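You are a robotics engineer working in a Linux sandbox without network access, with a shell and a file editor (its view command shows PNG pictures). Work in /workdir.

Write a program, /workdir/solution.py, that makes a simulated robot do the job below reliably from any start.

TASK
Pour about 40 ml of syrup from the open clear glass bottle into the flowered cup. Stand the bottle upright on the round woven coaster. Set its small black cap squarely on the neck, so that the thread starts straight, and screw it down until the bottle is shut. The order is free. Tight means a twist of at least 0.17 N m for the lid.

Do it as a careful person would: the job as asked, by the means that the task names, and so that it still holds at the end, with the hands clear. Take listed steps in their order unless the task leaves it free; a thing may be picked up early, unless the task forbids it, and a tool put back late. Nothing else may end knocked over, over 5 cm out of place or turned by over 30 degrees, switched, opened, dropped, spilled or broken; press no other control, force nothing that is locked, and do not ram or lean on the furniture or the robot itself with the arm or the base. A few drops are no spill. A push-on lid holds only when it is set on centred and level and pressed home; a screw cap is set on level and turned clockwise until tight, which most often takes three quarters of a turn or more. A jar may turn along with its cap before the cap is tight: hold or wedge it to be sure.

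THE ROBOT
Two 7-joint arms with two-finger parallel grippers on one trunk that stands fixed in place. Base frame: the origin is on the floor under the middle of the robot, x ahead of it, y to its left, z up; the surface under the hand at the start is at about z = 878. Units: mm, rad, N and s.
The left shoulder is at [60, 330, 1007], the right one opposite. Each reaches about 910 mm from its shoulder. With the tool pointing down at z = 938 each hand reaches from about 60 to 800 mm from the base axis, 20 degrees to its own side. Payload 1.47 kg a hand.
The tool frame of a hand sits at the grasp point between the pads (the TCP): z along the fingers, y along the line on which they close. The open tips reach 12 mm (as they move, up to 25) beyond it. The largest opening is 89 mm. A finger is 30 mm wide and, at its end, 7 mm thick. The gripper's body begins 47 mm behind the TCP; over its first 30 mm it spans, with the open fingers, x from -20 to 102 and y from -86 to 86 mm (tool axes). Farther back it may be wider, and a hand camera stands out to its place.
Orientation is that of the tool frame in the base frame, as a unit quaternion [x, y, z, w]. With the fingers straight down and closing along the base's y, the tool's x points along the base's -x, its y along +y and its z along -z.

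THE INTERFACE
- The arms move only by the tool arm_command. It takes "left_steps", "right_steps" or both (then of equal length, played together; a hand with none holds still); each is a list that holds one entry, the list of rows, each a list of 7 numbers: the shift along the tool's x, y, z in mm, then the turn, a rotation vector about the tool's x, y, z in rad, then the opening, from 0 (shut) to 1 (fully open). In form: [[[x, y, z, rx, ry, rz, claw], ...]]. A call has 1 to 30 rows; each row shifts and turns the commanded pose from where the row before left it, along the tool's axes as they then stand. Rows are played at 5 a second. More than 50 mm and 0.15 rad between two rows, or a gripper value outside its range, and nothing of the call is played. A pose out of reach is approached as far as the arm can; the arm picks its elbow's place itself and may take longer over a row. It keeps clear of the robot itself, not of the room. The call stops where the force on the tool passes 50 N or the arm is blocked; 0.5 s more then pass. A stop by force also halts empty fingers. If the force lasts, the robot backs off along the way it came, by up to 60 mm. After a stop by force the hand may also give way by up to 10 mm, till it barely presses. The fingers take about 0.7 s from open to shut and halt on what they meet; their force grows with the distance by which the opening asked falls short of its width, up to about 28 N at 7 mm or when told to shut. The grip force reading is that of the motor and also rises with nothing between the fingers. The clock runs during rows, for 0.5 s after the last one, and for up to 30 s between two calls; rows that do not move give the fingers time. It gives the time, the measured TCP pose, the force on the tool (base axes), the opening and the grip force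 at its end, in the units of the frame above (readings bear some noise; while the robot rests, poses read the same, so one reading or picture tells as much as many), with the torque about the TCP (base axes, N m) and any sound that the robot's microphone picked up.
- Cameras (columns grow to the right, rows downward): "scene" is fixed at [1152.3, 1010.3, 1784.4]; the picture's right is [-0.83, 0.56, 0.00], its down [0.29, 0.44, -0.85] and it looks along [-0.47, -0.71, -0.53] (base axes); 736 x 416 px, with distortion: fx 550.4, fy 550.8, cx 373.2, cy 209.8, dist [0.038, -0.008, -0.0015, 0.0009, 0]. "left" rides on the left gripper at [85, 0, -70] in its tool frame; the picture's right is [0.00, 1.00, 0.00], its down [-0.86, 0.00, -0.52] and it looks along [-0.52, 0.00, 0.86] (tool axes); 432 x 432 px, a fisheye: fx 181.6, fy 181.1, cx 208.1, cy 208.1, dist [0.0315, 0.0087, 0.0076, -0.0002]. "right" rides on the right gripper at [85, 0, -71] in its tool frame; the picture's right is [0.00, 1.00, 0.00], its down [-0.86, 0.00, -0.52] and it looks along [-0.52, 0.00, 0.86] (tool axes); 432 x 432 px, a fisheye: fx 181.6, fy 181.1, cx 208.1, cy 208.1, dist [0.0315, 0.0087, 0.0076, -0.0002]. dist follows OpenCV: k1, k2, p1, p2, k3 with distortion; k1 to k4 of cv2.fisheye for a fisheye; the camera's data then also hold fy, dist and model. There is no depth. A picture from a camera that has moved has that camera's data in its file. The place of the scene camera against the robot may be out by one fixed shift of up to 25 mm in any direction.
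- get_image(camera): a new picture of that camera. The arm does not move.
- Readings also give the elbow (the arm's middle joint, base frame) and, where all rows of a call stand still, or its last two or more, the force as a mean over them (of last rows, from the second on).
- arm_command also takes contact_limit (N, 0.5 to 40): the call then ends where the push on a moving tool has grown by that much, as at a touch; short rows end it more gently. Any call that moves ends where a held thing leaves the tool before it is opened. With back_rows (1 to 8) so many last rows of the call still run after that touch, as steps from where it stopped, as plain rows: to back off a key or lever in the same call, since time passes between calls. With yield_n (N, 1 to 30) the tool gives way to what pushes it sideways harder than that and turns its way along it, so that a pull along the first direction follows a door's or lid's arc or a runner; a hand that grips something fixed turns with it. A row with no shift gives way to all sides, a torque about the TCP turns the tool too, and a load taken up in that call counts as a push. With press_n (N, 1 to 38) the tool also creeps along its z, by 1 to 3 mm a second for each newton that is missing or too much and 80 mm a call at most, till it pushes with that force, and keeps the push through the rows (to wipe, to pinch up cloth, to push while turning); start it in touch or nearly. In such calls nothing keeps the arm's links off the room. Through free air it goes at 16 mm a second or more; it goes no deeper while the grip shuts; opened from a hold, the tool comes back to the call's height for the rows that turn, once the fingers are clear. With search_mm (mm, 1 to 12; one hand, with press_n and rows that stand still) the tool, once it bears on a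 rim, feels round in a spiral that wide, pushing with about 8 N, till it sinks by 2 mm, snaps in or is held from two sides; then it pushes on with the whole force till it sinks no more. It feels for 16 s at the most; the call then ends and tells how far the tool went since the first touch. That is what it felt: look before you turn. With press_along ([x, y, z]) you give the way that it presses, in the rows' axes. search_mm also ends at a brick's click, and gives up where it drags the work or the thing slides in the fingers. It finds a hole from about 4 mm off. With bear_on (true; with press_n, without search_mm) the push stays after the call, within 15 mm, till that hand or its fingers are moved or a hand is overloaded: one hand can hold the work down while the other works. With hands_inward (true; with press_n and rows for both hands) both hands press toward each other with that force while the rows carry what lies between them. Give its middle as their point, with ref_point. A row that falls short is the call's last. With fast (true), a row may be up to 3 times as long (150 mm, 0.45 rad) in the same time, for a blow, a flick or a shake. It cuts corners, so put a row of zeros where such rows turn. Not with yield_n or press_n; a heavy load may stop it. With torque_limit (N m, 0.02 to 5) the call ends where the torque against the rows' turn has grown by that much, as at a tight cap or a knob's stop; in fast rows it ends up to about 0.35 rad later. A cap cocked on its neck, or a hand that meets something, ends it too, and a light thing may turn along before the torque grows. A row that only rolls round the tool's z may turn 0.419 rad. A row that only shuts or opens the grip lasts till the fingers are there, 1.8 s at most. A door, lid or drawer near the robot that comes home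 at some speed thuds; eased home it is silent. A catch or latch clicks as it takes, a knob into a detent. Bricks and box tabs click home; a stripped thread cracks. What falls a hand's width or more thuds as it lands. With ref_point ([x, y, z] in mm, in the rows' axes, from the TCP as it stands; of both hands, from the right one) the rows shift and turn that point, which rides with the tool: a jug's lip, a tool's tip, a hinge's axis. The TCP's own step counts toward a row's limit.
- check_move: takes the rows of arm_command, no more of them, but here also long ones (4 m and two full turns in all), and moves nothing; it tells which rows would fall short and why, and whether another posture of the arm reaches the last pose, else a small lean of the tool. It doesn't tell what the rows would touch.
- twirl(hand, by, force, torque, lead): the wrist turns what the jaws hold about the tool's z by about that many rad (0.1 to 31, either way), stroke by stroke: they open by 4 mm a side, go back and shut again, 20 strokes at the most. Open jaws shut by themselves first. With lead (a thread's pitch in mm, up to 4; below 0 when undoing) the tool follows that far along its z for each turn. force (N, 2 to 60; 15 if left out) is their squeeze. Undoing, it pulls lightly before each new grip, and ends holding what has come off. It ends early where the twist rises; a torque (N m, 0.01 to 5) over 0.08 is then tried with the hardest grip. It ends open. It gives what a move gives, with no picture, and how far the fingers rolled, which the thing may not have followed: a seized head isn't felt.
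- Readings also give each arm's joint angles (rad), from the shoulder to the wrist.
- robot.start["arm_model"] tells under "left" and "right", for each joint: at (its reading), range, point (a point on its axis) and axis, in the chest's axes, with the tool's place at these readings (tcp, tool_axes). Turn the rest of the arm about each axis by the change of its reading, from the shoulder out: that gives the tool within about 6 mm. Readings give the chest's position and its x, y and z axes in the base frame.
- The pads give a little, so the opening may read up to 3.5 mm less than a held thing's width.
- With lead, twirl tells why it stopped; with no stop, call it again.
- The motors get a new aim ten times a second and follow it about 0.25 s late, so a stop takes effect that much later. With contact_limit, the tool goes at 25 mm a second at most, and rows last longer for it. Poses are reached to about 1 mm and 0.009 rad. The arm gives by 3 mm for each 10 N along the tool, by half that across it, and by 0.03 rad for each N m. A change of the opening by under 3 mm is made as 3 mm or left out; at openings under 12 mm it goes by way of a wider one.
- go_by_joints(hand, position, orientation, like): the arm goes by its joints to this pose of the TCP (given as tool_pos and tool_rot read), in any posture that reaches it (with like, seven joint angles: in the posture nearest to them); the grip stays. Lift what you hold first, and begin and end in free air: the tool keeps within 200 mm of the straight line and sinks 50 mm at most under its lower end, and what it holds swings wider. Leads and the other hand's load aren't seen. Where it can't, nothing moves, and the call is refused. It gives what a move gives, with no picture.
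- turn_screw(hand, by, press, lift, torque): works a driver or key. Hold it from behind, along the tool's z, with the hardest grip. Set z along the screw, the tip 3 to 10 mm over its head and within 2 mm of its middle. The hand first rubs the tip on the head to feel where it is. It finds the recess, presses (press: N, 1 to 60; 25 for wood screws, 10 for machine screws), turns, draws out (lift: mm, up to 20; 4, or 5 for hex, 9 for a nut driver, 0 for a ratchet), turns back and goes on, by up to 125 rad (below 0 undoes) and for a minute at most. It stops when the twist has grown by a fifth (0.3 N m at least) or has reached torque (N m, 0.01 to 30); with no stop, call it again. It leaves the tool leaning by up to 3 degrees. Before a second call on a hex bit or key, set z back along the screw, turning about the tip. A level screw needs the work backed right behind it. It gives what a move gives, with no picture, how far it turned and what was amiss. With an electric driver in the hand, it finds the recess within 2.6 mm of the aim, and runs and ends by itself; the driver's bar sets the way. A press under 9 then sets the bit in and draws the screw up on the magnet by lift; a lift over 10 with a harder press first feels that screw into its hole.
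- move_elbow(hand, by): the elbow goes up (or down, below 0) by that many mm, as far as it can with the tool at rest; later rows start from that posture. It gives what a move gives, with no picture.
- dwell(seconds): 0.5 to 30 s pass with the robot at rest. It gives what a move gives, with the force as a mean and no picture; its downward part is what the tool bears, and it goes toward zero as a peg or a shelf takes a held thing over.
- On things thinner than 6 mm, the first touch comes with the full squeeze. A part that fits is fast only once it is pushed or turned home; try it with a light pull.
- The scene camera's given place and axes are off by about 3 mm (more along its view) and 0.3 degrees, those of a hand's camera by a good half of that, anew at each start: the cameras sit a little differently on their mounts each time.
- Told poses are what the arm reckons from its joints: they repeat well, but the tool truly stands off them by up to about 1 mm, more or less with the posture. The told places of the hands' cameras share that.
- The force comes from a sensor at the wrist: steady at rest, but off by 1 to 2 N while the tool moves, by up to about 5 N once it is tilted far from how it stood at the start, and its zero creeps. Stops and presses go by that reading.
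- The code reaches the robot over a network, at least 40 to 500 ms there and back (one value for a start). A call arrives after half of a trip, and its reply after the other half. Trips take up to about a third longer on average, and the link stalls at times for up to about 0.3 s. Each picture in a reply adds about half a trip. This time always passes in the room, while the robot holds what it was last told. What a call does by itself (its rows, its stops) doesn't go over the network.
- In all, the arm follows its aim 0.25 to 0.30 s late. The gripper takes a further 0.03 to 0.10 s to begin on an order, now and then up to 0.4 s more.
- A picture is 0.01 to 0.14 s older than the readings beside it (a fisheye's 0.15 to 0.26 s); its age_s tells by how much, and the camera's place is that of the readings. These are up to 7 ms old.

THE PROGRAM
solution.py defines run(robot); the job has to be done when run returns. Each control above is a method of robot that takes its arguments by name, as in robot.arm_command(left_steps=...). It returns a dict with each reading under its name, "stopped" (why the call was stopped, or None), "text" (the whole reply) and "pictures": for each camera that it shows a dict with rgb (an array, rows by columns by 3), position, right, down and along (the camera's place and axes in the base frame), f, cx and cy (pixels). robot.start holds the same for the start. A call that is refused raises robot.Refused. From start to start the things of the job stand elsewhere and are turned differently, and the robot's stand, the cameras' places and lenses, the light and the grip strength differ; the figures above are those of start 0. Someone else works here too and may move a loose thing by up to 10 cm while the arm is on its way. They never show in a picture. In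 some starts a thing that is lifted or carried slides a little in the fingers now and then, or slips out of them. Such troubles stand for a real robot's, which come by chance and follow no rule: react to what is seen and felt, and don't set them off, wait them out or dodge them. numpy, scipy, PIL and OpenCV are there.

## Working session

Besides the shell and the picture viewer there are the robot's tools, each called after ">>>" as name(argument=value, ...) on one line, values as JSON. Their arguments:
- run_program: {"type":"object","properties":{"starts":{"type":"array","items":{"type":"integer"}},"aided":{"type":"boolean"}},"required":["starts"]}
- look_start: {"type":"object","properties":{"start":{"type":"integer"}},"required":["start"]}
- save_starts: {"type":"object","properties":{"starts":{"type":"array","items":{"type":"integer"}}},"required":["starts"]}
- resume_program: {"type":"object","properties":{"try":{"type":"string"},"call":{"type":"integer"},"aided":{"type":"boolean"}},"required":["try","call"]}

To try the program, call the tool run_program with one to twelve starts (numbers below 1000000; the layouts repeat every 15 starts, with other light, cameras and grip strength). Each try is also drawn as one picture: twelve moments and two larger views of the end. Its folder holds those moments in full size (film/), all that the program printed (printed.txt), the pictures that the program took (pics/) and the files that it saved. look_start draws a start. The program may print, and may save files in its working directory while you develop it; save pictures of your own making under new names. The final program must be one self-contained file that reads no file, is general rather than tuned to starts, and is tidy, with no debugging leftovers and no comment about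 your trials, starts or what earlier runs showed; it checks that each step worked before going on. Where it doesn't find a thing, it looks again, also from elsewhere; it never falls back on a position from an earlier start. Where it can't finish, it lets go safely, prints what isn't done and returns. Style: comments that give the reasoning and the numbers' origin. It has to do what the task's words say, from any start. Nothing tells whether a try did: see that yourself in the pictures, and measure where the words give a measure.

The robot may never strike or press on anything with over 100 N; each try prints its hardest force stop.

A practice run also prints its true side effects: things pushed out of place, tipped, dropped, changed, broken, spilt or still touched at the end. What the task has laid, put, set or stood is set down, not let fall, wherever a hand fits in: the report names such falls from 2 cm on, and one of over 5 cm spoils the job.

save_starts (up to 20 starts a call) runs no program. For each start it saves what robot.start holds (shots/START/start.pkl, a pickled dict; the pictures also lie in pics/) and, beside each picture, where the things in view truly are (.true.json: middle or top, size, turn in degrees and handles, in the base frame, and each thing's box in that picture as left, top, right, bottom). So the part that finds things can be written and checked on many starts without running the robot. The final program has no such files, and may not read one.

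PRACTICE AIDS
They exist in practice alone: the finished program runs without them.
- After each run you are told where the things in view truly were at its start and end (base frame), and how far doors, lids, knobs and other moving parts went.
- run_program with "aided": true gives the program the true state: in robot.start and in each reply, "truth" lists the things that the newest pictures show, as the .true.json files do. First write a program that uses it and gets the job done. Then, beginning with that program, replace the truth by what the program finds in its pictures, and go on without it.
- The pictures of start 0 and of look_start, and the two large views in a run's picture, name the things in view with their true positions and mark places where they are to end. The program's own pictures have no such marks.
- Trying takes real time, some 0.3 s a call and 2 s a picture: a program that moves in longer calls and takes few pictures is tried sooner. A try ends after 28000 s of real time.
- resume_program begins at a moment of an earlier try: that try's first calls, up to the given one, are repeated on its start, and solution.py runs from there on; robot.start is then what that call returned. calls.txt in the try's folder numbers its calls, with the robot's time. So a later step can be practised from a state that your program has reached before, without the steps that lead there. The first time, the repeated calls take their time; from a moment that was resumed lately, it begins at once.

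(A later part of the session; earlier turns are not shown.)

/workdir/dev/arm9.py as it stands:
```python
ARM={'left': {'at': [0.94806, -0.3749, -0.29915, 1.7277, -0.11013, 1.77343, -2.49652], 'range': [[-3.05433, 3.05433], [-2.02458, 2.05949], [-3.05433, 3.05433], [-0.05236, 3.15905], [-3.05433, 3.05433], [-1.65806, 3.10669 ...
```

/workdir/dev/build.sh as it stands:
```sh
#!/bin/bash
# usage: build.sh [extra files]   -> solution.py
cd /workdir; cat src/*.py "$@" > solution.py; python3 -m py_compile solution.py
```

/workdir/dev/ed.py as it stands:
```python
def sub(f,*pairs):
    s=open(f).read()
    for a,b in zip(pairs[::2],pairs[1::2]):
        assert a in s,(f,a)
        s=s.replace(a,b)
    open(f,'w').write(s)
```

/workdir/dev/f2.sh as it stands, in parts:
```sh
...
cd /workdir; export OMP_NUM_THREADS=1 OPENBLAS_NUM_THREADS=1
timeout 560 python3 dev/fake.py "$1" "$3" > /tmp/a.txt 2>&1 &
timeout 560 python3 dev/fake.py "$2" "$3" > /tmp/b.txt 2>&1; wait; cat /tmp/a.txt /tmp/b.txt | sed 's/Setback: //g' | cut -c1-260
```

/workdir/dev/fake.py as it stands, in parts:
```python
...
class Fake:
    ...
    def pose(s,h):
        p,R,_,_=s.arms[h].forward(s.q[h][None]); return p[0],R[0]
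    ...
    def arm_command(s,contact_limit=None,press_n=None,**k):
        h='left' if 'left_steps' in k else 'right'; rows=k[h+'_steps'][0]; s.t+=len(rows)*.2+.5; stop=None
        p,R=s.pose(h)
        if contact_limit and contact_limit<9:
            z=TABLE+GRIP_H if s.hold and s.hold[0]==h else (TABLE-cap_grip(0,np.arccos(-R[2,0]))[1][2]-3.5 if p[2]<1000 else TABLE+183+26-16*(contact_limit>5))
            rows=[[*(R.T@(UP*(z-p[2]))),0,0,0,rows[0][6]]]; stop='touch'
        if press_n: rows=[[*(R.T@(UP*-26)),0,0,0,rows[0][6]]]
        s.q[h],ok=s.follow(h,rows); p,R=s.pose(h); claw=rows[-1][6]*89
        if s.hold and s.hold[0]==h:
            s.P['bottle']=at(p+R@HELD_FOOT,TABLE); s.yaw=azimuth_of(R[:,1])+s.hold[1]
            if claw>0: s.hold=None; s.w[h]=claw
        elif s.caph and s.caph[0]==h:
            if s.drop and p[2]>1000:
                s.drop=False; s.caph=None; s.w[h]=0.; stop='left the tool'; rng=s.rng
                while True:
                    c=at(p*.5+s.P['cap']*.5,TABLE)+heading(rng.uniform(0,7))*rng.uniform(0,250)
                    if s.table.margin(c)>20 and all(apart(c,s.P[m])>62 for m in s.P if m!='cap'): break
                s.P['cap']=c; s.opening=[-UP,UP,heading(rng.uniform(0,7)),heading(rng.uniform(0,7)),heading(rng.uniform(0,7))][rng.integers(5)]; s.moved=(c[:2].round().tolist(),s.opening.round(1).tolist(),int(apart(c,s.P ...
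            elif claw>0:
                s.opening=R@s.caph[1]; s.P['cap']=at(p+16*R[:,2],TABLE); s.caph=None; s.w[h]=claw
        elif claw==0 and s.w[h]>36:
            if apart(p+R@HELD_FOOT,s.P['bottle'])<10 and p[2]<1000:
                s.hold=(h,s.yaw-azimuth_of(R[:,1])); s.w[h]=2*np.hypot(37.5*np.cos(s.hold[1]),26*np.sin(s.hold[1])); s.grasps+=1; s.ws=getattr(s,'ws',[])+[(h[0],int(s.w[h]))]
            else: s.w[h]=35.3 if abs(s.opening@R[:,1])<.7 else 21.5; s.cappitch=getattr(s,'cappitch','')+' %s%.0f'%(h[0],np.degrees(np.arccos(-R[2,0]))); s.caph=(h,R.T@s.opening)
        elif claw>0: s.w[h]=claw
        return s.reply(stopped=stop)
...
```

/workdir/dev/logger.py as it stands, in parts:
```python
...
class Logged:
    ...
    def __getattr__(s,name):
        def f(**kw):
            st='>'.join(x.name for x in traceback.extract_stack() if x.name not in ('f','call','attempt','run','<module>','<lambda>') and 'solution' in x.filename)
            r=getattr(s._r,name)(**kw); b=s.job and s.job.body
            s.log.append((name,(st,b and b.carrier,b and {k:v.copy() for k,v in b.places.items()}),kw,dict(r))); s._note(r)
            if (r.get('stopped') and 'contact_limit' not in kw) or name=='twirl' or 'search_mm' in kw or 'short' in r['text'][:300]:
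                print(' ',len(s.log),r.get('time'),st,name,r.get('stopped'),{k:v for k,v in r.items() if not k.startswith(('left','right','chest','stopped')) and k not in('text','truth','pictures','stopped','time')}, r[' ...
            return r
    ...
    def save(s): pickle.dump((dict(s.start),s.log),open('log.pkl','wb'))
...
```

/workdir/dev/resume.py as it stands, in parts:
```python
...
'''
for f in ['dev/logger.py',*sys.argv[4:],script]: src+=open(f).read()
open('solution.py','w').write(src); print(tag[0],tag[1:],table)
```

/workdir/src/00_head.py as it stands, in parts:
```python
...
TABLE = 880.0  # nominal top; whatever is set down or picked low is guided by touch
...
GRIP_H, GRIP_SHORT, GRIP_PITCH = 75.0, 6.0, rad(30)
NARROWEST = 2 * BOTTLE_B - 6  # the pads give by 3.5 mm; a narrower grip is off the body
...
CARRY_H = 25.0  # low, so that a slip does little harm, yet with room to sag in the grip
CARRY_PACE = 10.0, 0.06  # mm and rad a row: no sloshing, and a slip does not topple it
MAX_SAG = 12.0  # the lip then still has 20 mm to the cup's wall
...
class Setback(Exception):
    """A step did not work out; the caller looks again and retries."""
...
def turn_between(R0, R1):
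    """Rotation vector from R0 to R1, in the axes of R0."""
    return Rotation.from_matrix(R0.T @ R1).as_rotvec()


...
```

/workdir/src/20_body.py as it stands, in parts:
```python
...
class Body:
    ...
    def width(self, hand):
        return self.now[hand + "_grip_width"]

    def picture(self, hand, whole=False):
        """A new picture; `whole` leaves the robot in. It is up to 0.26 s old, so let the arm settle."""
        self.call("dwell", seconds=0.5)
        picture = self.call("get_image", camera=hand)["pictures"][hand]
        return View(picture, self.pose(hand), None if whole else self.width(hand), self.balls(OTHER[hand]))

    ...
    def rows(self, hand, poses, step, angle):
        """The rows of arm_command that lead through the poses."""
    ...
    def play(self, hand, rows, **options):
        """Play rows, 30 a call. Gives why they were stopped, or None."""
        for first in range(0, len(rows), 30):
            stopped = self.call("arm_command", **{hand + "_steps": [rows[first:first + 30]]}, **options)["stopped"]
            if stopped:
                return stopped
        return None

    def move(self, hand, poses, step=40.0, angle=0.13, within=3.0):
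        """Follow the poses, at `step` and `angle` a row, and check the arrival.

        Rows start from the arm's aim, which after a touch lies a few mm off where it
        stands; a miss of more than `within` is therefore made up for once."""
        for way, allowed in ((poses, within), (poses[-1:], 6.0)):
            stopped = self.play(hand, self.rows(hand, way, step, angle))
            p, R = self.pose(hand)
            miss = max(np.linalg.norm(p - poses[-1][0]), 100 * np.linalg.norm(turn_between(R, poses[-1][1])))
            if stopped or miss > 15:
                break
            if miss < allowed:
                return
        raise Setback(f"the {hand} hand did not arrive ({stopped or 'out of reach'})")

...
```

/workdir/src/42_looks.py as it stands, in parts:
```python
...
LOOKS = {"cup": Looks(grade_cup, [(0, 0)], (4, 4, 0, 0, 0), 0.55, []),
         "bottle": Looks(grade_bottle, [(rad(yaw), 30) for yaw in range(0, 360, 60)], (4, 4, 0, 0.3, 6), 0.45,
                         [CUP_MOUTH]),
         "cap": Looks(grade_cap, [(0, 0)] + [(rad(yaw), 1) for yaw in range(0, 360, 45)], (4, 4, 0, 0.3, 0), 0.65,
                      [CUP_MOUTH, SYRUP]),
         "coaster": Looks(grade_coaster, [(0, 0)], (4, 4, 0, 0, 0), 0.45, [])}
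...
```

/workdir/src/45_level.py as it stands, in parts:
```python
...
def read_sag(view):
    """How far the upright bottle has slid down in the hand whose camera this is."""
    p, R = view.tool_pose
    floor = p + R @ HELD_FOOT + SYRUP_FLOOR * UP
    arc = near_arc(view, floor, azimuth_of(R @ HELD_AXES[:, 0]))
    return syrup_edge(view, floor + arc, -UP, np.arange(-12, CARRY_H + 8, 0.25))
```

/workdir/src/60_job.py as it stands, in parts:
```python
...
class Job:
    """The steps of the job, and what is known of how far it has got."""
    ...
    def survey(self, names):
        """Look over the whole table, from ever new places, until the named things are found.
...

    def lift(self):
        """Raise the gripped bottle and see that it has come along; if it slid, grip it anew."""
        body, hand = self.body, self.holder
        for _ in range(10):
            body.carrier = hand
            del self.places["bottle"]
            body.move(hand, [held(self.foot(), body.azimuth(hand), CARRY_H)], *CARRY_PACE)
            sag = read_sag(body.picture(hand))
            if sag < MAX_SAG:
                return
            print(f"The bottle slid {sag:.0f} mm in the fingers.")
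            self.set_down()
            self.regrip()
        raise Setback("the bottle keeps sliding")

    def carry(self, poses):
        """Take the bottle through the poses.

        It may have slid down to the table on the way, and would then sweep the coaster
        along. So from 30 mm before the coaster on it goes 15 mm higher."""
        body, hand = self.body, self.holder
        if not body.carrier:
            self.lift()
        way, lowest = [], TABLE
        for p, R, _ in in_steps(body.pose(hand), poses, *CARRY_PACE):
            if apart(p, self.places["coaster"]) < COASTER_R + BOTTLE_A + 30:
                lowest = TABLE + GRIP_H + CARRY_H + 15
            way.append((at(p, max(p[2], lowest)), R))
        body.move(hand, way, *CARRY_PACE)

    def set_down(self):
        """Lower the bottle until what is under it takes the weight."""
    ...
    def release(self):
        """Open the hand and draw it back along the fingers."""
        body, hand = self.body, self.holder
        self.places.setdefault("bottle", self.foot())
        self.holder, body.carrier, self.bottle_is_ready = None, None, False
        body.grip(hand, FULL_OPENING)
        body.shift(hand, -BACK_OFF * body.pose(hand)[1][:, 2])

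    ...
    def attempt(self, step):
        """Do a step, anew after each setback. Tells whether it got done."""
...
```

```bash
cd /workdir && cat > /tmp/e.py <<'EOF'
exec(open('dev/ed.py').read())
sub('src/60_job.py',
'''    def lift(self):
        """Raise the gripped bottle and see that it has come along; if it slid, grip it anew."""
''','''    def hangs_low(self):
        """Whether the lifted bottle has slid in the fingers till its foot is near the table."""
        view = self.body.picture(self.holder)
        sag, height = read_sag(view), view.tool_pose[0][2] - GRIP_H - TABLE
        if sag < MAX_SAG + height - CARRY_H:
            return False
        print(f"The bottle slid {sag:.0f} mm in the fingers.")
        return True

    def lift(self):
        """Raise the gripped bottle and see that it has come along; if it slid, grip it anew."""
''',
'''            sag = read_sag(body.picture(hand))
            if sag < MAX_SAG:
                return
            print(f"The bottle slid {sag:.0f} mm in the fingers.")
''','''            if not self.hangs_low():
                return
''',
'''        It may have slid down to the table on the way, and would then sweep the coaster
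        along. So from 30 mm before the coaster on it goes 15 mm higher."""
''','''        If it slides down on the way, its foot would drag and tip it in the fingers. But the
        table then takes its weight, 2 N or more, so the hand stops at such a change and looks.
        From 30 mm before the coaster on it goes 15 mm higher, lest it sweep that along."""
''',
'''        body.move(hand, way, *CARRY_PACE)

    def set_down''','''        for _ in range(6):  # the force reading's own error may stop it, too
            if not body.play(hand, body.rows(hand, way, *CARRY_PACE), contact_limit=1.7):
                return body.move(hand, way[-1:])
            if body.width(hand) < NARROWEST:
                raise Setback("the bottle has slipped out")
            if self.hangs_low():
                break
            way = way[np.argmin([body.miss(hand, pose) for pose in way]):]
        self.set_down()
        self.release()
        raise Setback("the bottle was held up on its way")

    def set_down''')
sub('src/20_body.py',
'''    def picture(self, hand, whole=False):''','''    def miss(self, hand, pose):
        """How far the hand is off a pose; a turn counts by what it moves 100 mm out."""
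        p, R = self.pose(hand)
        return max(np.linalg.norm(p - pose[0]), 100 * np.linalg.norm(turn_between(R, pose[1])))

    def picture(self, hand, whole=False):''',
'''            p, R = self.pose(hand)
            miss = max(np.linalg.norm(p - poses[-1][0]), 100 * np.linalg.norm(turn_between(R, poses[-1][1])))
''','''            miss = self.miss(hand, poses[-1])
''')
sub('src/45_level.py','np.arange(-12, CARRY_H + 8, 0.25)','np.arange(-12, floor[2] - TABLE + 5, 0.25)')
sub('dev/fake.py','if contact_limit and contact_limit<9:','if contact_limit and 2<contact_limit<9:')
sub('dev/logger.py',"if (r.get('stopped') and 'contact_limit' not in kw)","if kw.get('contact_limit',9)<2: print('   carry',len(s.log),r['time'],len(kw.get('left_steps',kw.get('right_steps'))[0]),(r['stopped'] or '')[:40],r[b.holder+'_contact_force'] if 0 else r[b.carrier+'_contact_force'])\n            if (r.get('stopped') and 'contact_limit' not in kw)")
EOF
python3 /tmp/e.py && dev/build.sh dev/logger.py && cat dev/f2.sh && timeout 500 dev/f2.sh '[0,1]' '[7,8]' '[0]'
```

```text
#!/bin/bash
cd /workdir; export OMP_NUM_THREADS=1 OPENBLAS_NUM_THREADS=1
timeout 560 python3 dev/fake.py "$1" "$3" > /tmp/a.txt 2>&1 &
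timeout 560 python3 dev/fake.py "$2" "$3" > /tmp/b.txt 2>&1; wait; cat /tmp/a.txt /tmp/b.txt | sed 's/Setback: //g' | cut -c1-260
0 0 None cpu 13 sim 292 pics 35 5  r90 []  Done.
1 0 None cpu 15 sim 262 pics 35 5  r90 []  Done.
7 0 None cpu 31 sim 312 pics 41 6  r90 []  Done.
8 0 None cpu 44 sim 338 pics 44 6  r90 []  Done.
```

>>> run_program(starts=[267354,96122,320239,277931,400011,400027])

```text
start 267354: the program ran to its end; ended at 494 s after 273 calls; force stops 0; side effects: none; picture: runs/043_start267354/film.png
truly, at the start (base frame, mm): syrup bottle middle [885.0, -90.0, 971.0], turned -99.0 degrees; floral cup middle [697.0, 297.0, 914.0], turned 70.0 degrees; woven coaster middle [417.0, -32.0, 883.0], turned 139.0 degrees
truly, at the end (base frame, mm): syrup bottle middle [420.0, -35.0, 977.0], turned -101.0 degrees; floral cup middle [697.0, 297.0, 914.0], turned 70.0 degrees; woven coaster middle [417.0, -32.0, 883.0], turned 139.0 degrees; lid middle [420.0, -35.0, 1061.0], turned -7.0 degrees
truly, parts that move: salt mill top turns from 0 (shut) to 360 (open) degrees: 0 at the start, 0 to 0 on the way, 0 at the end; turntable turns from 0 (shut) to 360 (open) degrees: 0 at the start, 0 to 0 on the way, 0 at the end
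  44 None pour>bring_bottle>take_bottle>begin>in_reach check_move None {} right hand would fall short: row 3, 4, 5, 6 (row 3: joint 7 at its end (1 is at the shoulder); short by 29.0 mm and 0.227 rad; another posture of the arm reaches the last pose)
NoWay: no clear way for the arm.
   carry 80 165.9 15  [0.6, 0.4, -3.0]
   carry 112 218.2 30  [0.7, 2.6, -1.7]
   carry 113 220.8 5  [0.7, 2.6, -2.3]
0.0 ml poured, 112.3 ml left.
36.8 ml poured, 75.5 ml left.
The bottle slid 23 mm in the fingers.
The bottle slid 24 mm in the fingers.
37.6 ml poured, 74.7 ml left.
   carry 211 363.2 30  [0.2, 2.4, -1.4]
   carry 212 370.0 16  [0.0, 1.8, -1.1]
  249 457.6 cap>screw_cap twirl the twist at the wrist rose to the torque asked for {'fingers rolled': 4.328, 'strokes': 4} 
The cap is tight after 248 degrees.
   carry 263 479.8 18  [-0.3, 2.4, -1.0]
Done.
calls 273 time 493.5

start 96122: the program ran to its end; ended at 416 s after 231 calls; force stops 0; side effects: none; picture: runs/043_start96122/film.png
truly, at the start (base frame, mm): syrup bottle middle [856.0, -224.0, 971.0], turned -128.0 degrees; floral cup middle [665.0, 177.0, 914.0], turned 126.0 degrees; woven coaster middle [467.0, -85.0, 883.0], turned 22.0 degrees; lid middle [630.0, -200.0, 891.0], turned -90.0 degrees
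truly, at the end (base frame, mm): syrup bottle middle [466.0, -84.0, 977.0], turned 140.0 degrees; floral cup middle [665.0, 177.0, 914.0], turned 126.0 degrees; woven coaster middle [467.0, -85.0, 883.0], turned 22.0 degrees; lid middle [466.0, -84.0, 1061.0], turned 20.0 degrees
truly, parts that move: salt mill top turns from 0 (shut) to 360 (open) degrees: 0 at the start, 0 to 0 on the way, 0 at the end; turntable turns from 0 (shut) to 360 (open) degrees: 0 at the start, 0 to 0 on the way, 0 at the end
   carry 44 82.9 21  [-0.1, 0.2, -2.8]
   carry 78 141.1 17  [0.5, 1.2, -2.2]
0.0 ml poured, 89.8 ml left.
34.0 ml poured, 55.8 ml left.
39.3 ml poured, 50.5 ml left.
   carry 154 260.6 30 stopped in row 27 (left hand): the force [1.1, 2.5, -1.7]
   carry 157 269.0 17  [1.1, 2.8, -2.1]
  194 359.2 cap>screw_cap twirl the twist at the wrist rose to the torque asked for {'fingers rolled': 4.398, 'strokes': 4} 
The cap is tight after 252 degrees.
The bottle slid 15 mm in the fingers.
   carry 219 397.5 26  [0.7, 2.4, -1.9]
Done.
calls 231 time 416.1

start 320239: the program ran to its end; ended at 484 s after 226 calls; force stops 0; side effects: none; picture: runs/043_start320239/film.png
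truly, at the start (base frame, mm): syrup bottle middle [832.0, 92.0, 971.0], turned -126.0 degrees; floral cup middle [575.0, 110.0, 914.0], turned 125.0 degrees; woven coaster middle [374.0, 65.0, 883.0], turned -99.0 degrees
truly, at the end (base frame, mm): syrup bottle middle [377.0, 68.0, 977.0], turned -101.0 degrees; floral cup middle [575.0, 110.0, 914.0], turned 125.0 degrees; woven coaster middle [374.0, 65.0, 883.0], turned -99.0 degrees; lid middle [377.0, 68.0, 1061.0], turned -14.0 degrees
truly, parts that move: salt mill top turns from 0 (shut) to 360 (open) degrees: 0 at the start, 0 to 0 on the way, 0 at the end; turntable turns from 0 (shut) to 360 (open) degrees: 0 at the start, 0 to 0 on the way, 0 at the end
   carry 46 112.3 21  [0.7, 0.0, -2.5]
   carry 80 171.1 15  [1.3, 0.2, -2.3]
0.0 ml poured, 86.9 ml left.
33.8 ml poured, 53.1 ml left.
39.3 ml poured, 47.6 ml left.
   carry 160 316.9 30  [1.3, 0.1, -1.3]
   carry 161 327.3 30 stopped in row 24 (left hand): the force [0.9, 0.8, -1.0]
   carry 164 341.7 30  [0.6, 0.4, -1.3]
   carry 165 345.4 7  [0.8, 0.4, -1.4]
  202 440.2 cap>screw_cap twirl the twist at the wrist rose to the torque asked for {'fingers rolled': 4.224, 'strokes': 4} 
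The cap is tight after 242 degrees.
   carry 216 467.9 22  [0.6, 0.3, -1.3]
Done.
calls 226 time 483.6

start 277931: the program ran to its end; ended at 332 s after 176 calls; force stops 0; side effects: none; picture: runs/043_start277931/film.png
truly, at the start (base frame, mm): syrup bottle middle [799.0, -87.0, 971.0], turned -53.0 degrees; floral cup middle [498.0, 144.0, 914.0], turned -166.0 degrees; woven coaster middle [519.0, -114.0, 883.0], turned -146.0 degrees
truly, at the end (base frame, mm): syrup bottle middle [519.0, -116.0, 977.0], turned -131.0 degrees; floral cup middle [498.0, 144.0, 914.0], turned -166.0 degrees; woven coaster middle [519.0, -114.0, 883.0], turned -146.0 degrees; lid middle [519.0, -116.0, 1061.0], turned 5.0 degrees
truly, parts that move: salt mill top turns from 0 (shut) to 360 (open) degrees: 0 at the start, 0 to 0 on the way, 0 at the end; turntable turns from 0 (shut) to 360 (open) degrees: 0 at the start, 0 to 0 on the way, 0 at the end
   carry 48 89.1 27  [-0.7, 0.5, -2.4]
0.0 ml poured, 98.7 ml left.
38.8 ml poured, 60.0 ml left.
The bottle slid 24 mm in the fingers.
   carry 111 188.8 30  [-0.9, 0.3, -1.7]
   carry 112 193.5 10  [-0.6, 0.3, -1.6]
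  147 251.6 cap>seat_cap>play arm_command stopped in row 8 (right hand): it sank and bears again, or is held from two sides; the commanded pose is now the measured one {'the right tool went since the first touch': [0.3, 0.3, -15.1]} 
  150 288.6 cap>screw_cap twirl the twist at the wrist rose to the torque asked for {'fingers rolled': 4.346, 'strokes': 4} 
The cap is tight after 249 degrees.
   carry 166 315.9 12  [-0.8, -0.3, -2.0]
Done.
calls 176 time 332.4

start 400011: the program ran to its end; ended at 399 s after 206 calls; force stops 0; side effects: none; picture: runs/043_start400011/film.png
truly, at the start (base frame, mm): syrup bottle middle [494.0, -184.0, 971.0], turned -52.0 degrees; floral cup middle [697.0, 186.0, 914.0], turned 41.0 degrees; woven coaster middle [515.0, 24.0, 883.0], turned 5.0 degrees; lid middle [580.0, -200.0, 891.0], turned -90.0 degrees
truly, at the end (base frame, mm): syrup bottle middle [512.0, 22.0, 977.0], turned 24.0 degrees; floral cup middle [697.0, 186.0, 914.0], turned 41.0 degrees; woven coaster middle [515.0, 24.0, 883.0], turned 5.0 degrees; lid middle [512.0, 22.0, 1061.0], turned 72.0 degrees
truly, parts that move: salt mill top turns from 0 (shut) to 360 (open) degrees: 0 at the start, 0 to 0 on the way, 0 at the end; turntable turns from 0 (shut) to 360 (open) degrees: 0 at the start, 0 to 0 on the way, 0 at the end
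   carry 44 81.4 30 stopped in row 15 (left hand): the force [0.0, 0.8, -1.2]
   carry 47 90.4 30 stopped in row 18 (left hand): the force [1.3, 0.8, -2.0]
   carry 50 99.1 16  [1.9, 0.9, -2.5]
0.0 ml poured, 118.9 ml left.
32.3 ml poured, 86.6 ml left.
38.8 ml poured, 80.2 ml left.
   carry 130 236.2 30 stopped in row 26 (left hand): the force [0.3, 1.0, -1.5]
   carry 133 246.9 28 stopped in row 22 (left hand): the force [-1.2, 0.5, -0.8]
   carry 136 252.2 8  [-1.6, 0.4, -0.3]
  173 339.9 cap>screw_cap twirl the twist at the wrist rose to the torque asked for {'fingers rolled': 4.171, 'strokes': 4} 
The cap is tight after 239 degrees.
   carry 191 371.1 30 stopped in row 24 (left hand): the force [0.1, 0.5, -0.8]
   carry 194 379.6 17  [1.4, 0.8, -1.6]
Done.
calls 206 time 398.9

start 400027: the program ran to its end; ended at 403 s after 224 calls; force stops 0; side effects: none; picture: runs/043_start400027/film.png
truly, at the start (base frame, mm): syrup bottle middle [759.0, 76.0, 971.0], turned -122.0 degrees; floral cup middle [658.0, 292.0, 914.0], turned -28.0 degrees; woven coaster middle [476.0, -67.0, 883.0], turned 167.0 degrees
truly, at the end (base frame, mm): syrup bottle middle [480.0, -69.0, 977.0], turned 154.0 degrees; floral cup middle [658.0, 292.0, 914.0], turned -28.0 degrees; woven coaster middle [476.0, -67.0, 883.0], turned 167.0 degrees; lid middle [480.0, -70.0, 1061.0], turned 39.0 degrees
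truly, parts that move: salt mill top turns from 0 (shut) to 360 (open) degrees: 0 at the start, 0 to 0 on the way, 0 at the end; turntable turns from 0 (shut) to 360 (open) degrees: 0 at the start, 0 to 0 on the way, 0 at the end
   carry 47 91.8 21 stopped in row 21 (right hand): the forc [-1.2, 3.2, -2.2]
   carry 50 94.1 2  [-0.7, 3.5, -1.9]
   carry 86 158.1 19  [-0.4, -0.3, -2.8]
0.0 ml poured, 115.9 ml left.
The bottle slid 23 mm in the fingers.
The bottle slid 28 mm in the fingers.
38.3 ml poured, 77.6 ml left.
   carry 160 266.6 30  [-0.2, 0.5, -1.6]
   carry 161 278.0 27  [-0.2, 0.5, -1.6]
  198 362.2 cap>screw_cap twirl the twist at the wrist rose to the torque asked for {'fingers rolled': 3.979, 'strokes': 4} 
The cap is tight after 228 degrees.
   carry 212 385.1 24  [-0.4, 0.4, -1.7]
Done.
calls 224 time 402.9
```

```bash
cd /workdir && sed -i 's/for _ in range(6):  # the force reading/for _ in range(10):  # the force reading/' src/60_job.py && cat > dev/x8.py <<'EOF'

def run(robot):
    robot.start={**robot.start,'arm_model':ARM}
    job=Job(robot); b=job.body; b.claw['right']=0.0; job.holder=b.carrier='right'
    job.places['coaster']=np.array([417.,-32,880])
    goal=(np.array([702.8,-111.1,980.0]),Rotation.from_quat([-0.44,0.747,0.248,0.433]).as_matrix())
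    try: job.carry([goal]); print('arrived')
    except Setback as e: print('Setback',e, b.now['time'], job.places)
    steps = [("find the things", lambda: job.survey(list(LOOKS))), ("pour the syrup", job.pour),
             ("screw the cap on", job.cap), ("stand the bottle on the coaster", job.stand_on_coaster)]
    while steps and job.attempt(steps[0][1]):
        del steps[0]
    print(steps, job.attempt(job.clear_hands))
EOF
dev/build.sh dev/arm9.py dev/x8.py
```

```text
(no output)
```

>>> resume_program(try="040_start267354", call=47)

```text
start 267354: the program crashed; ended at 97 s after 0 calls; force stops 0; side effects: syrup bottle is still touched; picture: runs/044_start267354/film.png
truly, at the start (base frame, mm): syrup bottle middle [885.0, -90.0, 971.0], turned -99.0 degrees; floral cup middle [697.0, 297.0, 914.0], turned 70.0 degrees; woven coaster middle [417.0, -32.0, 883.0], turned 139.0 degrees
truly, at the end (base frame, mm): syrup bottle middle [886.0, -92.0, 996.0], turned -99.0 degrees; floral cup middle [697.0, 297.0, 914.0], turned 70.0 degrees; woven coaster middle [417.0, -32.0, 883.0], turned 139.0 degrees; egg topper middle [1053.0, -77.0, 1043.0], turned -90.0 degrees; salt mill middle [1020.0, 22.0, 976.0], turned -90.0 degrees; salt mill top middle [1020.0, 22.0, 1078.0], turned to 0.0 degrees (shut 0.0, open 360.0); cinnamon shaker middle [1038.0, 81.0, 952.0], turned -90.0 degrees; turntable middle [1125.0, 38.0, 899.0], turned to 0.0 degrees (shut 0.0, open 360.0); barley coffee jar middle [1085.0, 138.0, 985.0], turned -55.0 degrees; lid middle [1085.0, 138.0, 1053.0], turned -55.0 degrees; lid middle [530.0, -100.0, 891.0], turned -90.0 degrees
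truly, parts that move: salt mill top turns from 0 (shut) to 360 (open) degrees: 0 at the start, 0 to 0 on the way, 0 at the end; turntable turns from 0 (shut) to 360 (open) degrees: 0 at the start, 0 to 0 on the way, 0 at the end
Traceback (most recent call last):
  File "solution.py", line 1842, in run
    try: job.carry([goal]); print('arrived')
         ~~~~~~~~~^^^^^^^^
  File "solution.py", line 1301, in carry
    for p, R, _ in in_steps(body.pose(hand), poses, *CARRY_PACE):
        ^^^^^^^
ValueError: not enough values to unpack (expected 3, got 2)
```

```bash
cd /workdir && sed -i 's/0.248,0.433\]).as_matrix())/0.248,0.433]).as_matrix(),LOADED)/' dev/x8.py && dev/build.sh dev/arm9.py dev/x8.py
```

```text
(no output)
```

>>> resume_program(try="040_start267354", call=47)

```text
start 267354: the program ran to its end; ended at 531 s after 250 calls; force stops 0; side effects: none; picture: runs/045_start267354/film.png
truly, at the start (base frame, mm): syrup bottle middle [885.0, -90.0, 971.0], turned -99.0 degrees; floral cup middle [697.0, 297.0, 914.0], turned 70.0 degrees; woven coaster middle [417.0, -32.0, 883.0], turned 139.0 degrees
truly, at the end (base frame, mm): syrup bottle middle [419.0, -36.0, 977.0], turned -20.0 degrees; floral cup middle [697.0, 297.0, 914.0], turned 70.0 degrees; woven coaster middle [417.0, -32.0, 883.0], turned 139.0 degrees; lid middle [419.0, -36.0, 1061.0], turned 27.0 degrees
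truly, parts that move: salt mill top turns from 0 (shut) to 360 (open) degrees: 0 at the start, 0 to 0 on the way, 0 at the end; turntable turns from 0 (shut) to 360 (open) degrees: 0 at the start, 0 to 0 on the way, 0 at the end
The bottle slid 19 mm in the fingers.
Setback the bottle was held up on its way 105.3 {'coaster': array([417., -32., 880.]), 'bottle': array([853.23142379, -93.43304935, 880.        ])}
0.0 ml poured, 112.5 ml left.
31.8 ml poured, 80.7 ml left.
40.3 ml poured, 72.2 ml left.
The cap is tight after 258 degrees.
The bottle slid 24 mm in the fingers.
[] True
```

```bash
cd /workdir && dev/build.sh && cp solution.py /tmp/final_046.py && awk 'length>120' solution.py | wc -l && python3 -c "
print([ (410000+k*7919, (410000+k*7919)%15) for k in range(15)])"
```

```text
0
[(410000, 5), (417919, 4), (425838, 3), (433757, 2), (441676, 1), (449595, 0), (457514, 14), (465433, 13), (473352, 12), (481271, 11), (489190, 10), (497109, 9), (505028, 8), (512947, 7), (520866, 6)]
```

>>> run_program(starts=[410000,417919,425838,433757,441676,449595,457514,465433,473352,481271,489190,497109])

```text
start 410000: the program ran to its end; ended at 500 s after 260 calls; force stops 0; side effects: none; picture: runs/046_start410000/film.png
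truly, at the start (base frame, mm): syrup bottle middle [886.0, -114.0, 971.0], turned 138.0 degrees; floral cup middle [749.0, 176.0, 914.0], turned -148.0 degrees; woven coaster middle [355.0, 168.0, 883.0], turned 62.0 degrees; lid middle [530.0, -100.0, 891.0], turned -90.0 degrees
truly, at the end (base frame, mm): syrup bottle middle [353.0, 165.0, 977.0], turned 54.0 degrees; floral cup middle [749.0, 176.0, 914.0], turned -148.0 degrees; woven coaster middle [355.0, 168.0, 883.0], turned 62.0 degrees; lid middle [353.0, 165.0, 1061.0], turned -14.0 degrees
truly, parts that move: salt mill top turns from 0 (shut) to 360 (open) degrees: 0 at the start, 0 to 0 on the way, 0 at the end; turntable turns from 0 (shut) to 360 (open) degrees: 0 at the start, 0 to 0 on the way, 0 at the end
0.0 ml poured, 99.6 ml left.
33.0 ml poured, 66.7 ml left.
The bottle slid 17 mm in the fingers.
36.8 ml poured, 62.8 ml left.
40.8 ml poured, 58.9 ml left.
The cap is tight after 249 degrees.
Done.

start 417919: the program ran to its end; ended at 403 s after 204 calls; force stops 0; side effects: none; picture: runs/046_start417919/film.png
truly, at the start (base frame, mm): syrup bottle middle [832.0, 92.0, 971.0], turned -126.0 degrees; floral cup middle [575.0, 110.0, 914.0], turned 125.0 degrees; woven coaster middle [374.0, 65.0, 883.0], turned -99.0 degrees; lid middle [530.0, 0.0, 891.0], turned -90.0 degrees
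truly, at the end (base frame, mm): syrup bottle middle [376.0, 64.0, 977.0], turned -85.0 degrees; floral cup middle [575.0, 110.0, 914.0], turned 125.0 degrees; woven coaster middle [374.0, 65.0, 883.0], turned -99.0 degrees; lid middle [376.0, 64.0, 1061.0], turned -16.0 degrees
truly, parts that move: salt mill top turns from 0 (shut) to 360 (open) degrees: 0 at the start, 0 to 0 on the way, 0 at the end; turntable turns from 0 (shut) to 360 (open) degrees: 0 at the start, 0 to 0 on the way, 0 at the end
0.0 ml poured, 105.4 ml left.
37.9 ml poured, 67.5 ml left.
The cap is tight after 243 degrees.
Done.

start 425838: the program ran to its end; ended at 445 s after 234 calls; force stops 0; side effects: none; picture: runs/046_start425838/film.png
truly, at the start (base frame, mm): syrup bottle middle [790.0, -97.0, 971.0], turned 46.0 degrees; floral cup middle [398.0, 112.0, 914.0], turned -109.0 degrees; woven coaster middle [665.0, -8.0, 883.0], turned -152.0 degrees; lid middle [580.0, -150.0, 891.0], turned -90.0 degrees
truly, at the end (base frame, mm): syrup bottle middle [663.0, -12.0, 977.0], turned 14.0 degrees; floral cup middle [398.0, 112.0, 914.0], turned -109.0 degrees; woven coaster middle [665.0, -8.0, 883.0], turned -152.0 degrees
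truly, parts that move: salt mill top turns from 0 (shut) to 360 (open) degrees: 0 at the start, 0 to 0 on the way, 0 at the end; turntable turns from 0 (shut) to 360 (open) degrees: 0 at the start, 0 to 0 on the way, 0 at the end
0.0 ml poured, 82.0 ml left.
31.6 ml poured, 50.4 ml left.
40.2 ml poured, 41.9 ml left.
The cap is tight after 259 degrees.
Done.

start 433757: the program ran to its end; ended at 449 s after 243 calls; force stops 0; side effects: none; picture: runs/046_start433757/film.png
truly, at the start (base frame, mm): syrup bottle middle [856.0, -224.0, 971.0], turned -128.0 degrees; floral cup middle [665.0, 177.0, 914.0], turned 126.0 degrees; woven coaster middle [467.0, -85.0, 883.0], turned 22.0 degrees
truly, at the end (base frame, mm): syrup bottle middle [470.0, -85.0, 977.0], turned 155.0 degrees; floral cup middle [665.0, 177.0, 914.0], turned 126.0 degrees; woven coaster middle [467.0, -85.0, 883.0], turned 22.0 degrees; lid middle [470.0, -85.0, 1061.0], turned 36.0 degrees
truly, parts that move: salt mill top turns from 0 (shut) to 360 (open) degrees: 0 at the start, 0 to 0 on the way, 0 at the end; turntable turns from 0 (shut) to 360 (open) degrees: 0 at the start, 0 to 0 on the way, 0 at the end
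The bottle slid 21 mm in the fingers.
0.0 ml poured, 112.2 ml left.
The bottle slid 22 mm in the fingers.
31.0 ml poured, 81.2 ml left.
39.9 ml poured, 72.3 ml left.
The cap is tight after 252 degrees.
Done.

start 441676: the program ran to its end; ended at 420 s after 210 calls; force stops 0; side effects: none; picture: runs/046_start441676/film.png
truly, at the start (base frame, mm): syrup bottle middle [497.0, -187.0, 971.0], turned -42.0 degrees; floral cup middle [685.0, -104.0, 914.0], turned 57.0 degrees; woven coaster middle [415.0, 110.0, 883.0], turned -76.0 degrees
truly, at the end (base frame, mm): syrup bottle middle [417.0, 109.0, 977.0], turned -10.0 degrees; floral cup middle [685.0, -104.0, 914.0], turned 57.0 degrees; woven coaster middle [415.0, 110.0, 883.0], turned -76.0 degrees; lid middle [417.0, 109.0, 1061.0], turned 59.0 degrees
truly, parts that move: salt mill top turns from 0 (shut) to 360 (open) degrees: 0 at the start, 0 to 0 on the way, 0 at the end
0.0 ml poured, 99.5 ml left.
34.6 ml poured, 64.9 ml left.
39.9 ml poured, 59.6 ml left.
The cap is tight after 245 degrees.
Done.

start 449595: the program ran to its end; ended at 399 s after 204 calls; force stops 0; side effects: none; picture: runs/046_start449595/film.png
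truly, at the start (base frame, mm): syrup bottle middle [902.0, 121.0, 971.0], turned -55.0 degrees; floral cup middle [458.0, 348.0, 914.0], turned 83.0 degrees; woven coaster middle [361.0, -11.0, 883.0], turned 139.0 degrees; lid middle [530.0, 0.0, 891.0], turned -90.0 degrees
truly, at the end (base frame, mm): syrup bottle middle [361.0, -14.0, 977.0], turned -101.0 degrees; floral cup middle [458.0, 348.0, 914.0], turned 83.0 degrees; woven coaster middle [361.0, -11.0, 883.0], turned 139.0 degrees; lid middle [361.0, -14.0, 1061.0], turned -11.0 degrees
truly, parts that move: salt mill top turns from 0 (shut) to 360 (open) degrees: 0 at the start, 0 to 0 on the way, 0 at the end; turntable turns from 0 (shut) to 360 (open) degrees: 0 at the start, 0 to 0 on the way, 0 at the end
0.0 ml poured, 85.2 ml left.
The bottle slid 18 mm in the fingers.
35.1 ml poured, 50.1 ml left.
43.4 ml poured, 41.8 ml left.
The cap is tight after 228 degrees.
Done.

start 457514: the program ran to its end; ended at 437 s after 229 calls; force stops 0; side effects: none; picture: runs/046_start457514/film.png
truly, at the start (base frame, mm): syrup bottle middle [766.0, 144.0, 971.0], turned 75.0 degrees; floral cup middle [643.0, 332.0, 914.0], turned 123.0 degrees; woven coaster middle [461.0, 115.0, 883.0], turned -45.0 degrees; lid middle [580.0, -100.0, 891.0], turned -90.0 degrees
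truly, at the end (base frame, mm): syrup bottle middle [465.0, 114.0, 977.0], turned 51.0 degrees; floral cup middle [643.0, 332.0, 914.0], turned 123.0 degrees; woven coaster middle [461.0, 115.0, 883.0], turned -45.0 degrees; lid middle [465.0, 114.0, 1061.0], turned 114.0 degrees
truly, parts that move: salt mill top turns from 0 (shut) to 360 (open) degrees: 0 at the start, 0 to 0 on the way, 0 at the end; turntable turns from 0 (shut) to 360 (open) degrees: 0 at the start, 0 to 0 on the way, 0 at the end
0.0 ml poured, 115.5 ml left.
36.6 ml poured, 78.9 ml left.
39.0 ml poured, 76.5 ml left.
The cap is tight after 211 degrees.
Done.

start 465433: the program ran to its end; ended at 340 s after 190 calls; force stops 0; side effects: none; picture: runs/046_start465433/film.png
truly, at the start (base frame, mm): syrup bottle middle [681.0, -244.0, 971.0], turned 3.0 degrees; floral cup middle [575.0, 231.0, 914.0], turned -121.0 degrees; woven coaster middle [411.0, -164.0, 883.0], turned 100.0 degrees; lid middle [580.0, -150.0, 891.0], turned -90.0 degrees
truly, at the end (base frame, mm): syrup bottle middle [410.0, -167.0, 977.0], turned -35.0 degrees; floral cup middle [575.0, 231.0, 914.0], turned -121.0 degrees; woven coaster middle [411.0, -164.0, 883.0], turned 100.0 degrees; lid middle [410.0, -167.0, 1061.0], turned 8.0 degrees
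truly, parts that move: salt mill top turns from 0 (shut) to 360 (open) degrees: 0 at the start, 0 to 0 on the way, 0 at the end
0.0 ml poured, 99.6 ml left.
32.0 ml poured, 67.6 ml left.
42.2 ml poured, 57.5 ml left.
The cap is tight after 230 degrees.
Done.

start 473352: the program ran to its end; ended at 574 s after 250 calls; force stops 0; side effects: none; picture: runs/046_start473352/film.png
truly, at the start (base frame, mm): syrup bottle middle [779.0, -60.0, 971.0], turned 80.0 degrees; floral cup middle [677.0, 31.0, 914.0], turned 0.0 degrees; woven coaster middle [412.0, -125.0, 883.0], turned -135.0 degrees; lid middle [580.0, -150.0, 891.0], turned -90.0 degrees
truly, at the end (base frame, mm): syrup bottle middle [409.0, -126.0, 977.0], turned 49.0 degrees; floral cup middle [677.0, 31.0, 914.0], turned 0.0 degrees; woven coaster middle [412.0, -125.0, 883.0], turned -135.0 degrees; lid middle [409.0, -126.0, 1061.0], turned 1.0 degrees
truly, parts that move: salt mill top turns from 0 (shut) to 360 (open) degrees: 0 at the start, 0 to 0 on the way, 0 at the end; turntable turns from 0 (shut) to 360 (open) degrees: 0 at the start, 0 to 0 on the way, 0 at the end
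The bottle slid 22 mm in the fingers.
0.0 ml poured, 85.1 ml left.
33.0 ml poured, 52.1 ml left.
37.9 ml poured, 47.2 ml left.
The bottle slid 19 mm in the fingers.
The cap is tight after 250 degrees.
Done.

start 481271: the program ran to its end; ended at 344 s after 188 calls; force stops 0; side effects: none; picture: runs/046_start481271/film.png
truly, at the start (base frame, mm): syrup bottle middle [799.0, -87.0, 971.0], turned -53.0 degrees; floral cup middle [498.0, 144.0, 914.0], turned -166.0 degrees; woven coaster middle [519.0, -114.0, 883.0], turned -146.0 degrees; lid middle [630.0, -300.0, 891.0], turned -90.0 degrees
truly, at the end (base frame, mm): syrup bottle middle [519.0, -116.0, 977.0], turned -129.0 degrees; floral cup middle [498.0, 144.0, 914.0], turned -166.0 degrees; woven coaster middle [519.0, -114.0, 883.0], turned -146.0 degrees; lid middle [519.0, -116.0, 1061.0], turned 1.0 degrees
truly, parts that move: salt mill top turns from 0 (shut) to 360 (open) degrees: 0 at the start, 0 to 0 on the way, 0 at the end; turntable turns from 0 (shut) to 360 (open) degrees: 0 at the start, 0 to 0 on the way, 0 at the end
0.0 ml poured, 103.0 ml left.
34.0 ml poured, 69.0 ml left.
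40.0 ml poured, 63.0 ml left.
The cap is tight after 248 degrees.
Done.

start 489190: the program ran to its end; ended at 463 s after 256 calls; force stops 0; side effects: none; picture: runs/046_start489190/film.png
truly, at the start (base frame, mm): syrup bottle middle [683.0, -347.0, 971.0], turned -133.0 degrees; floral cup middle [589.0, 69.0, 914.0], turned -60.0 degrees; woven coaster middle [392.0, -112.0, 883.0], turned 84.0 degrees
truly, at the end (base frame, mm): syrup bottle middle [392.0, -107.0, 977.0], turned 125.0 degrees; floral cup middle [589.0, 69.0, 914.0], turned -60.0 degrees; woven coaster middle [392.0, -112.0, 883.0], turned 84.0 degrees; lid middle [391.0, -107.0, 1061.0], turned 8.0 degrees
truly, parts that move: salt mill top turns from 0 (shut) to 360 (open) degrees: 0 at the start, 0 to 0 on the way, 0 at the end
0.0 ml poured, 89.6 ml left.
28.7 ml poured, 61.0 ml left.
37.0 ml poured, 52.6 ml left.
37.7 ml poured, 51.9 ml left.
The cap is tight after 240 degrees.
Done.

start 497109: the program ran to its end; ended at 404 s after 208 calls; force stops 0; side effects: none; picture: runs/046_start497109/film.png
truly, at the start (base frame, mm): syrup bottle middle [885.0, -90.0, 971.0], turned -99.0 degrees; floral cup middle [697.0, 297.0, 914.0], turned 70.0 degrees; woven coaster middle [417.0, -32.0, 883.0], turned 139.0 degrees; lid middle [530.0, -100.0, 891.0], turned -90.0 degrees
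truly, at the end (base frame, mm): syrup bottle middle [420.0, -35.0, 977.0], turned -55.0 degrees; floral cup middle [697.0, 297.0, 914.0], turned 70.0 degrees; woven coaster middle [417.0, -32.0, 883.0], turned 139.0 degrees; lid middle [420.0, -35.0, 1061.0], turned 22.0 degrees
truly, parts that move: salt mill top turns from 0 (shut) to 360 (open) degrees: 0 at the start, 0 to 0 on the way, 0 at the end; turntable turns from 0 (shut) to 360 (open) degrees: 0 at the start, 0 to 0 on the way, 0 at the end
0.0 ml poured, 100.2 ml left.
38.4 ml poured, 61.7 ml left.
The cap is tight after 218 degrees.
Done.
```

View /workdir/runs/046_start425838/film.png

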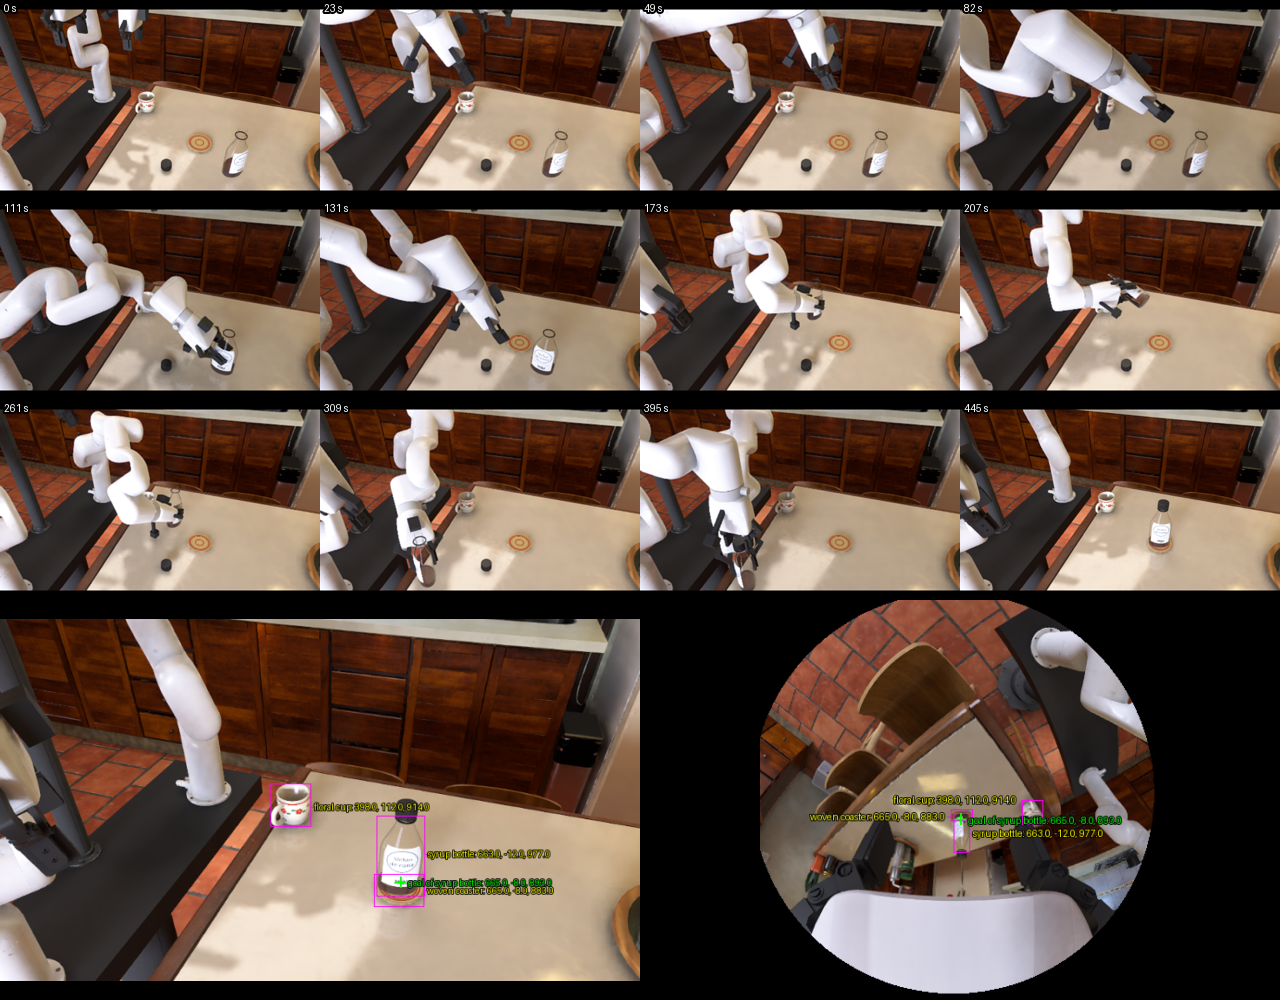

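View /workdir/runs/046_start449595/film.png

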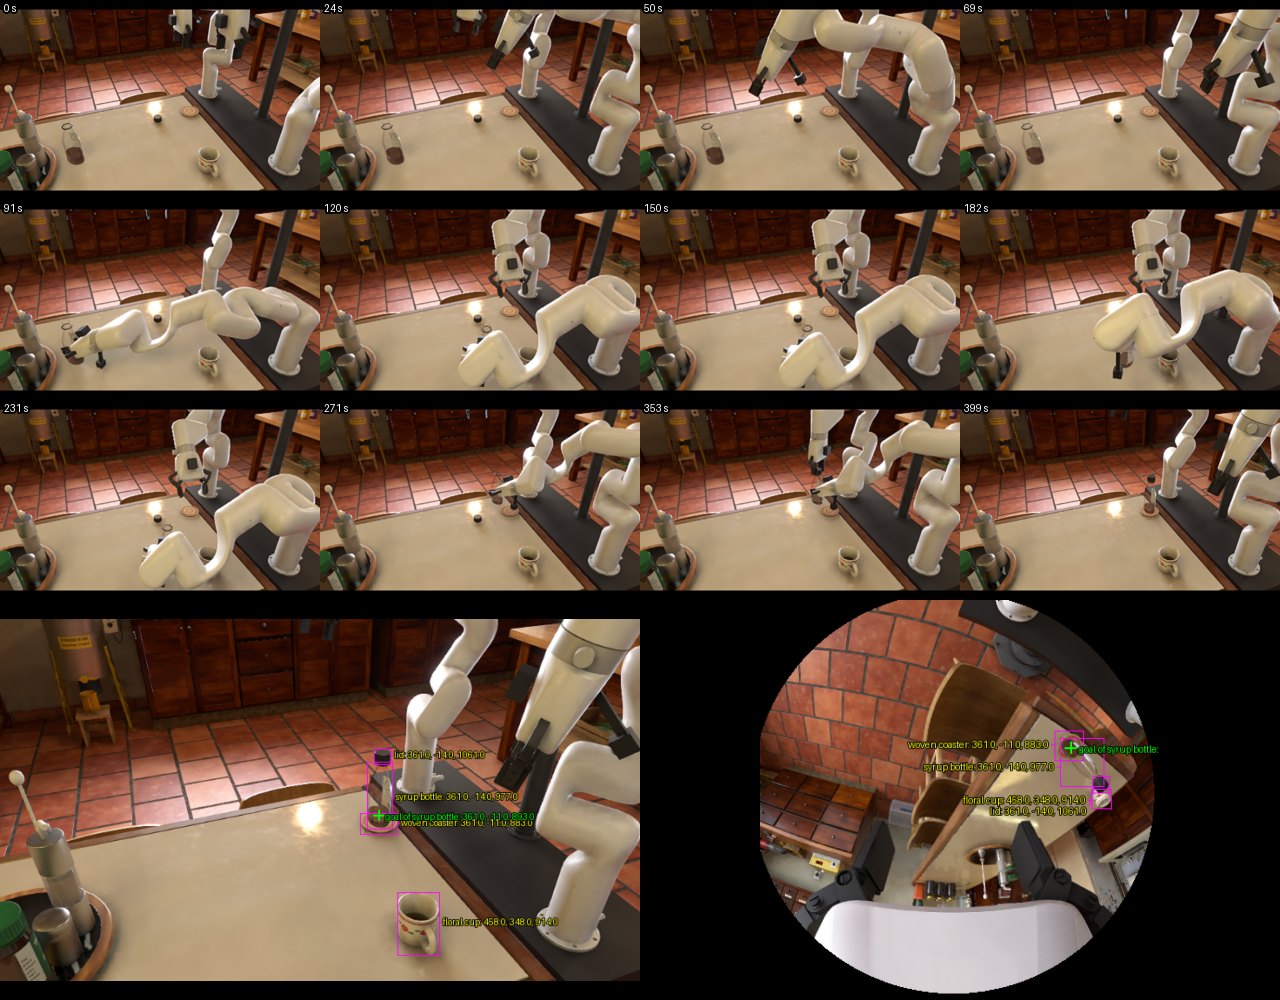

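```bash
cd /workdir && ls runs/046_start425838 runs/046_start425838/film; python3 -c "
from PIL import Image; import glob
for f in sorted(glob.glob('runs/046_start425838/film/*')): print(f, Image.open(f).size if f.endswith(('png','jpg')) else '')"
```

```text
runs/046_start425838:
calls.txt
film
film.png
pics
printed.txt
solution.py

runs/046_start425838/film:
00_0s.png
01_23s.png
02_49s.png
03_82s.png
04_111s.png
05_131s.png
06_173s.png
07_207s.png
08_261s.png
09_309s.png
10_395s.png
11_445s.png
runs/046_start425838/film/00_0s.png (640, 400)
runs/046_start425838/film/01_23s.png (640, 400)
runs/046_start425838/film/02_49s.png (640, 400)
runs/046_start425838/film/03_82s.png (640, 400)
runs/046_start425838/film/04_111s.png (640, 400)
runs/046_start425838/film/05_131s.png (640, 400)
runs/046_start425838/film/06_173s.png (640, 400)
runs/046_start425838/film/07_207s.png (640, 400)
runs/046_start425838/film/08_261s.png (640, 400)
runs/046_start425838/film/09_309s.png (640, 400)
runs/046_start425838/film/10_395s.png (640, 400)
runs/046_start425838/film/11_445s.png (640, 400)
```

```bash
cd /workdir && cat > dev/ends.py <<'EOF'
import sys,glob
from PIL import Image, ImageDraw
runs=sorted(glob.glob('runs/%s_*'%sys.argv[1])); W,H=533,333
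S=Image.new('RGB',(3*W,H*((len(runs)+2)//3)))
for k,r in enumerate(runs):
    im=Image.open(sorted(glob.glob(r+'/film/*'))[-1]).convert('RGB').resize((W,H)); ImageDraw.Draw(im).text((4,2),r[5:]); S.paste(im,(k%3*W,k//3*H))
S.save('pics/s.png')
EOF
python3 dev/ends.py 046
```

```text
(no output)
```

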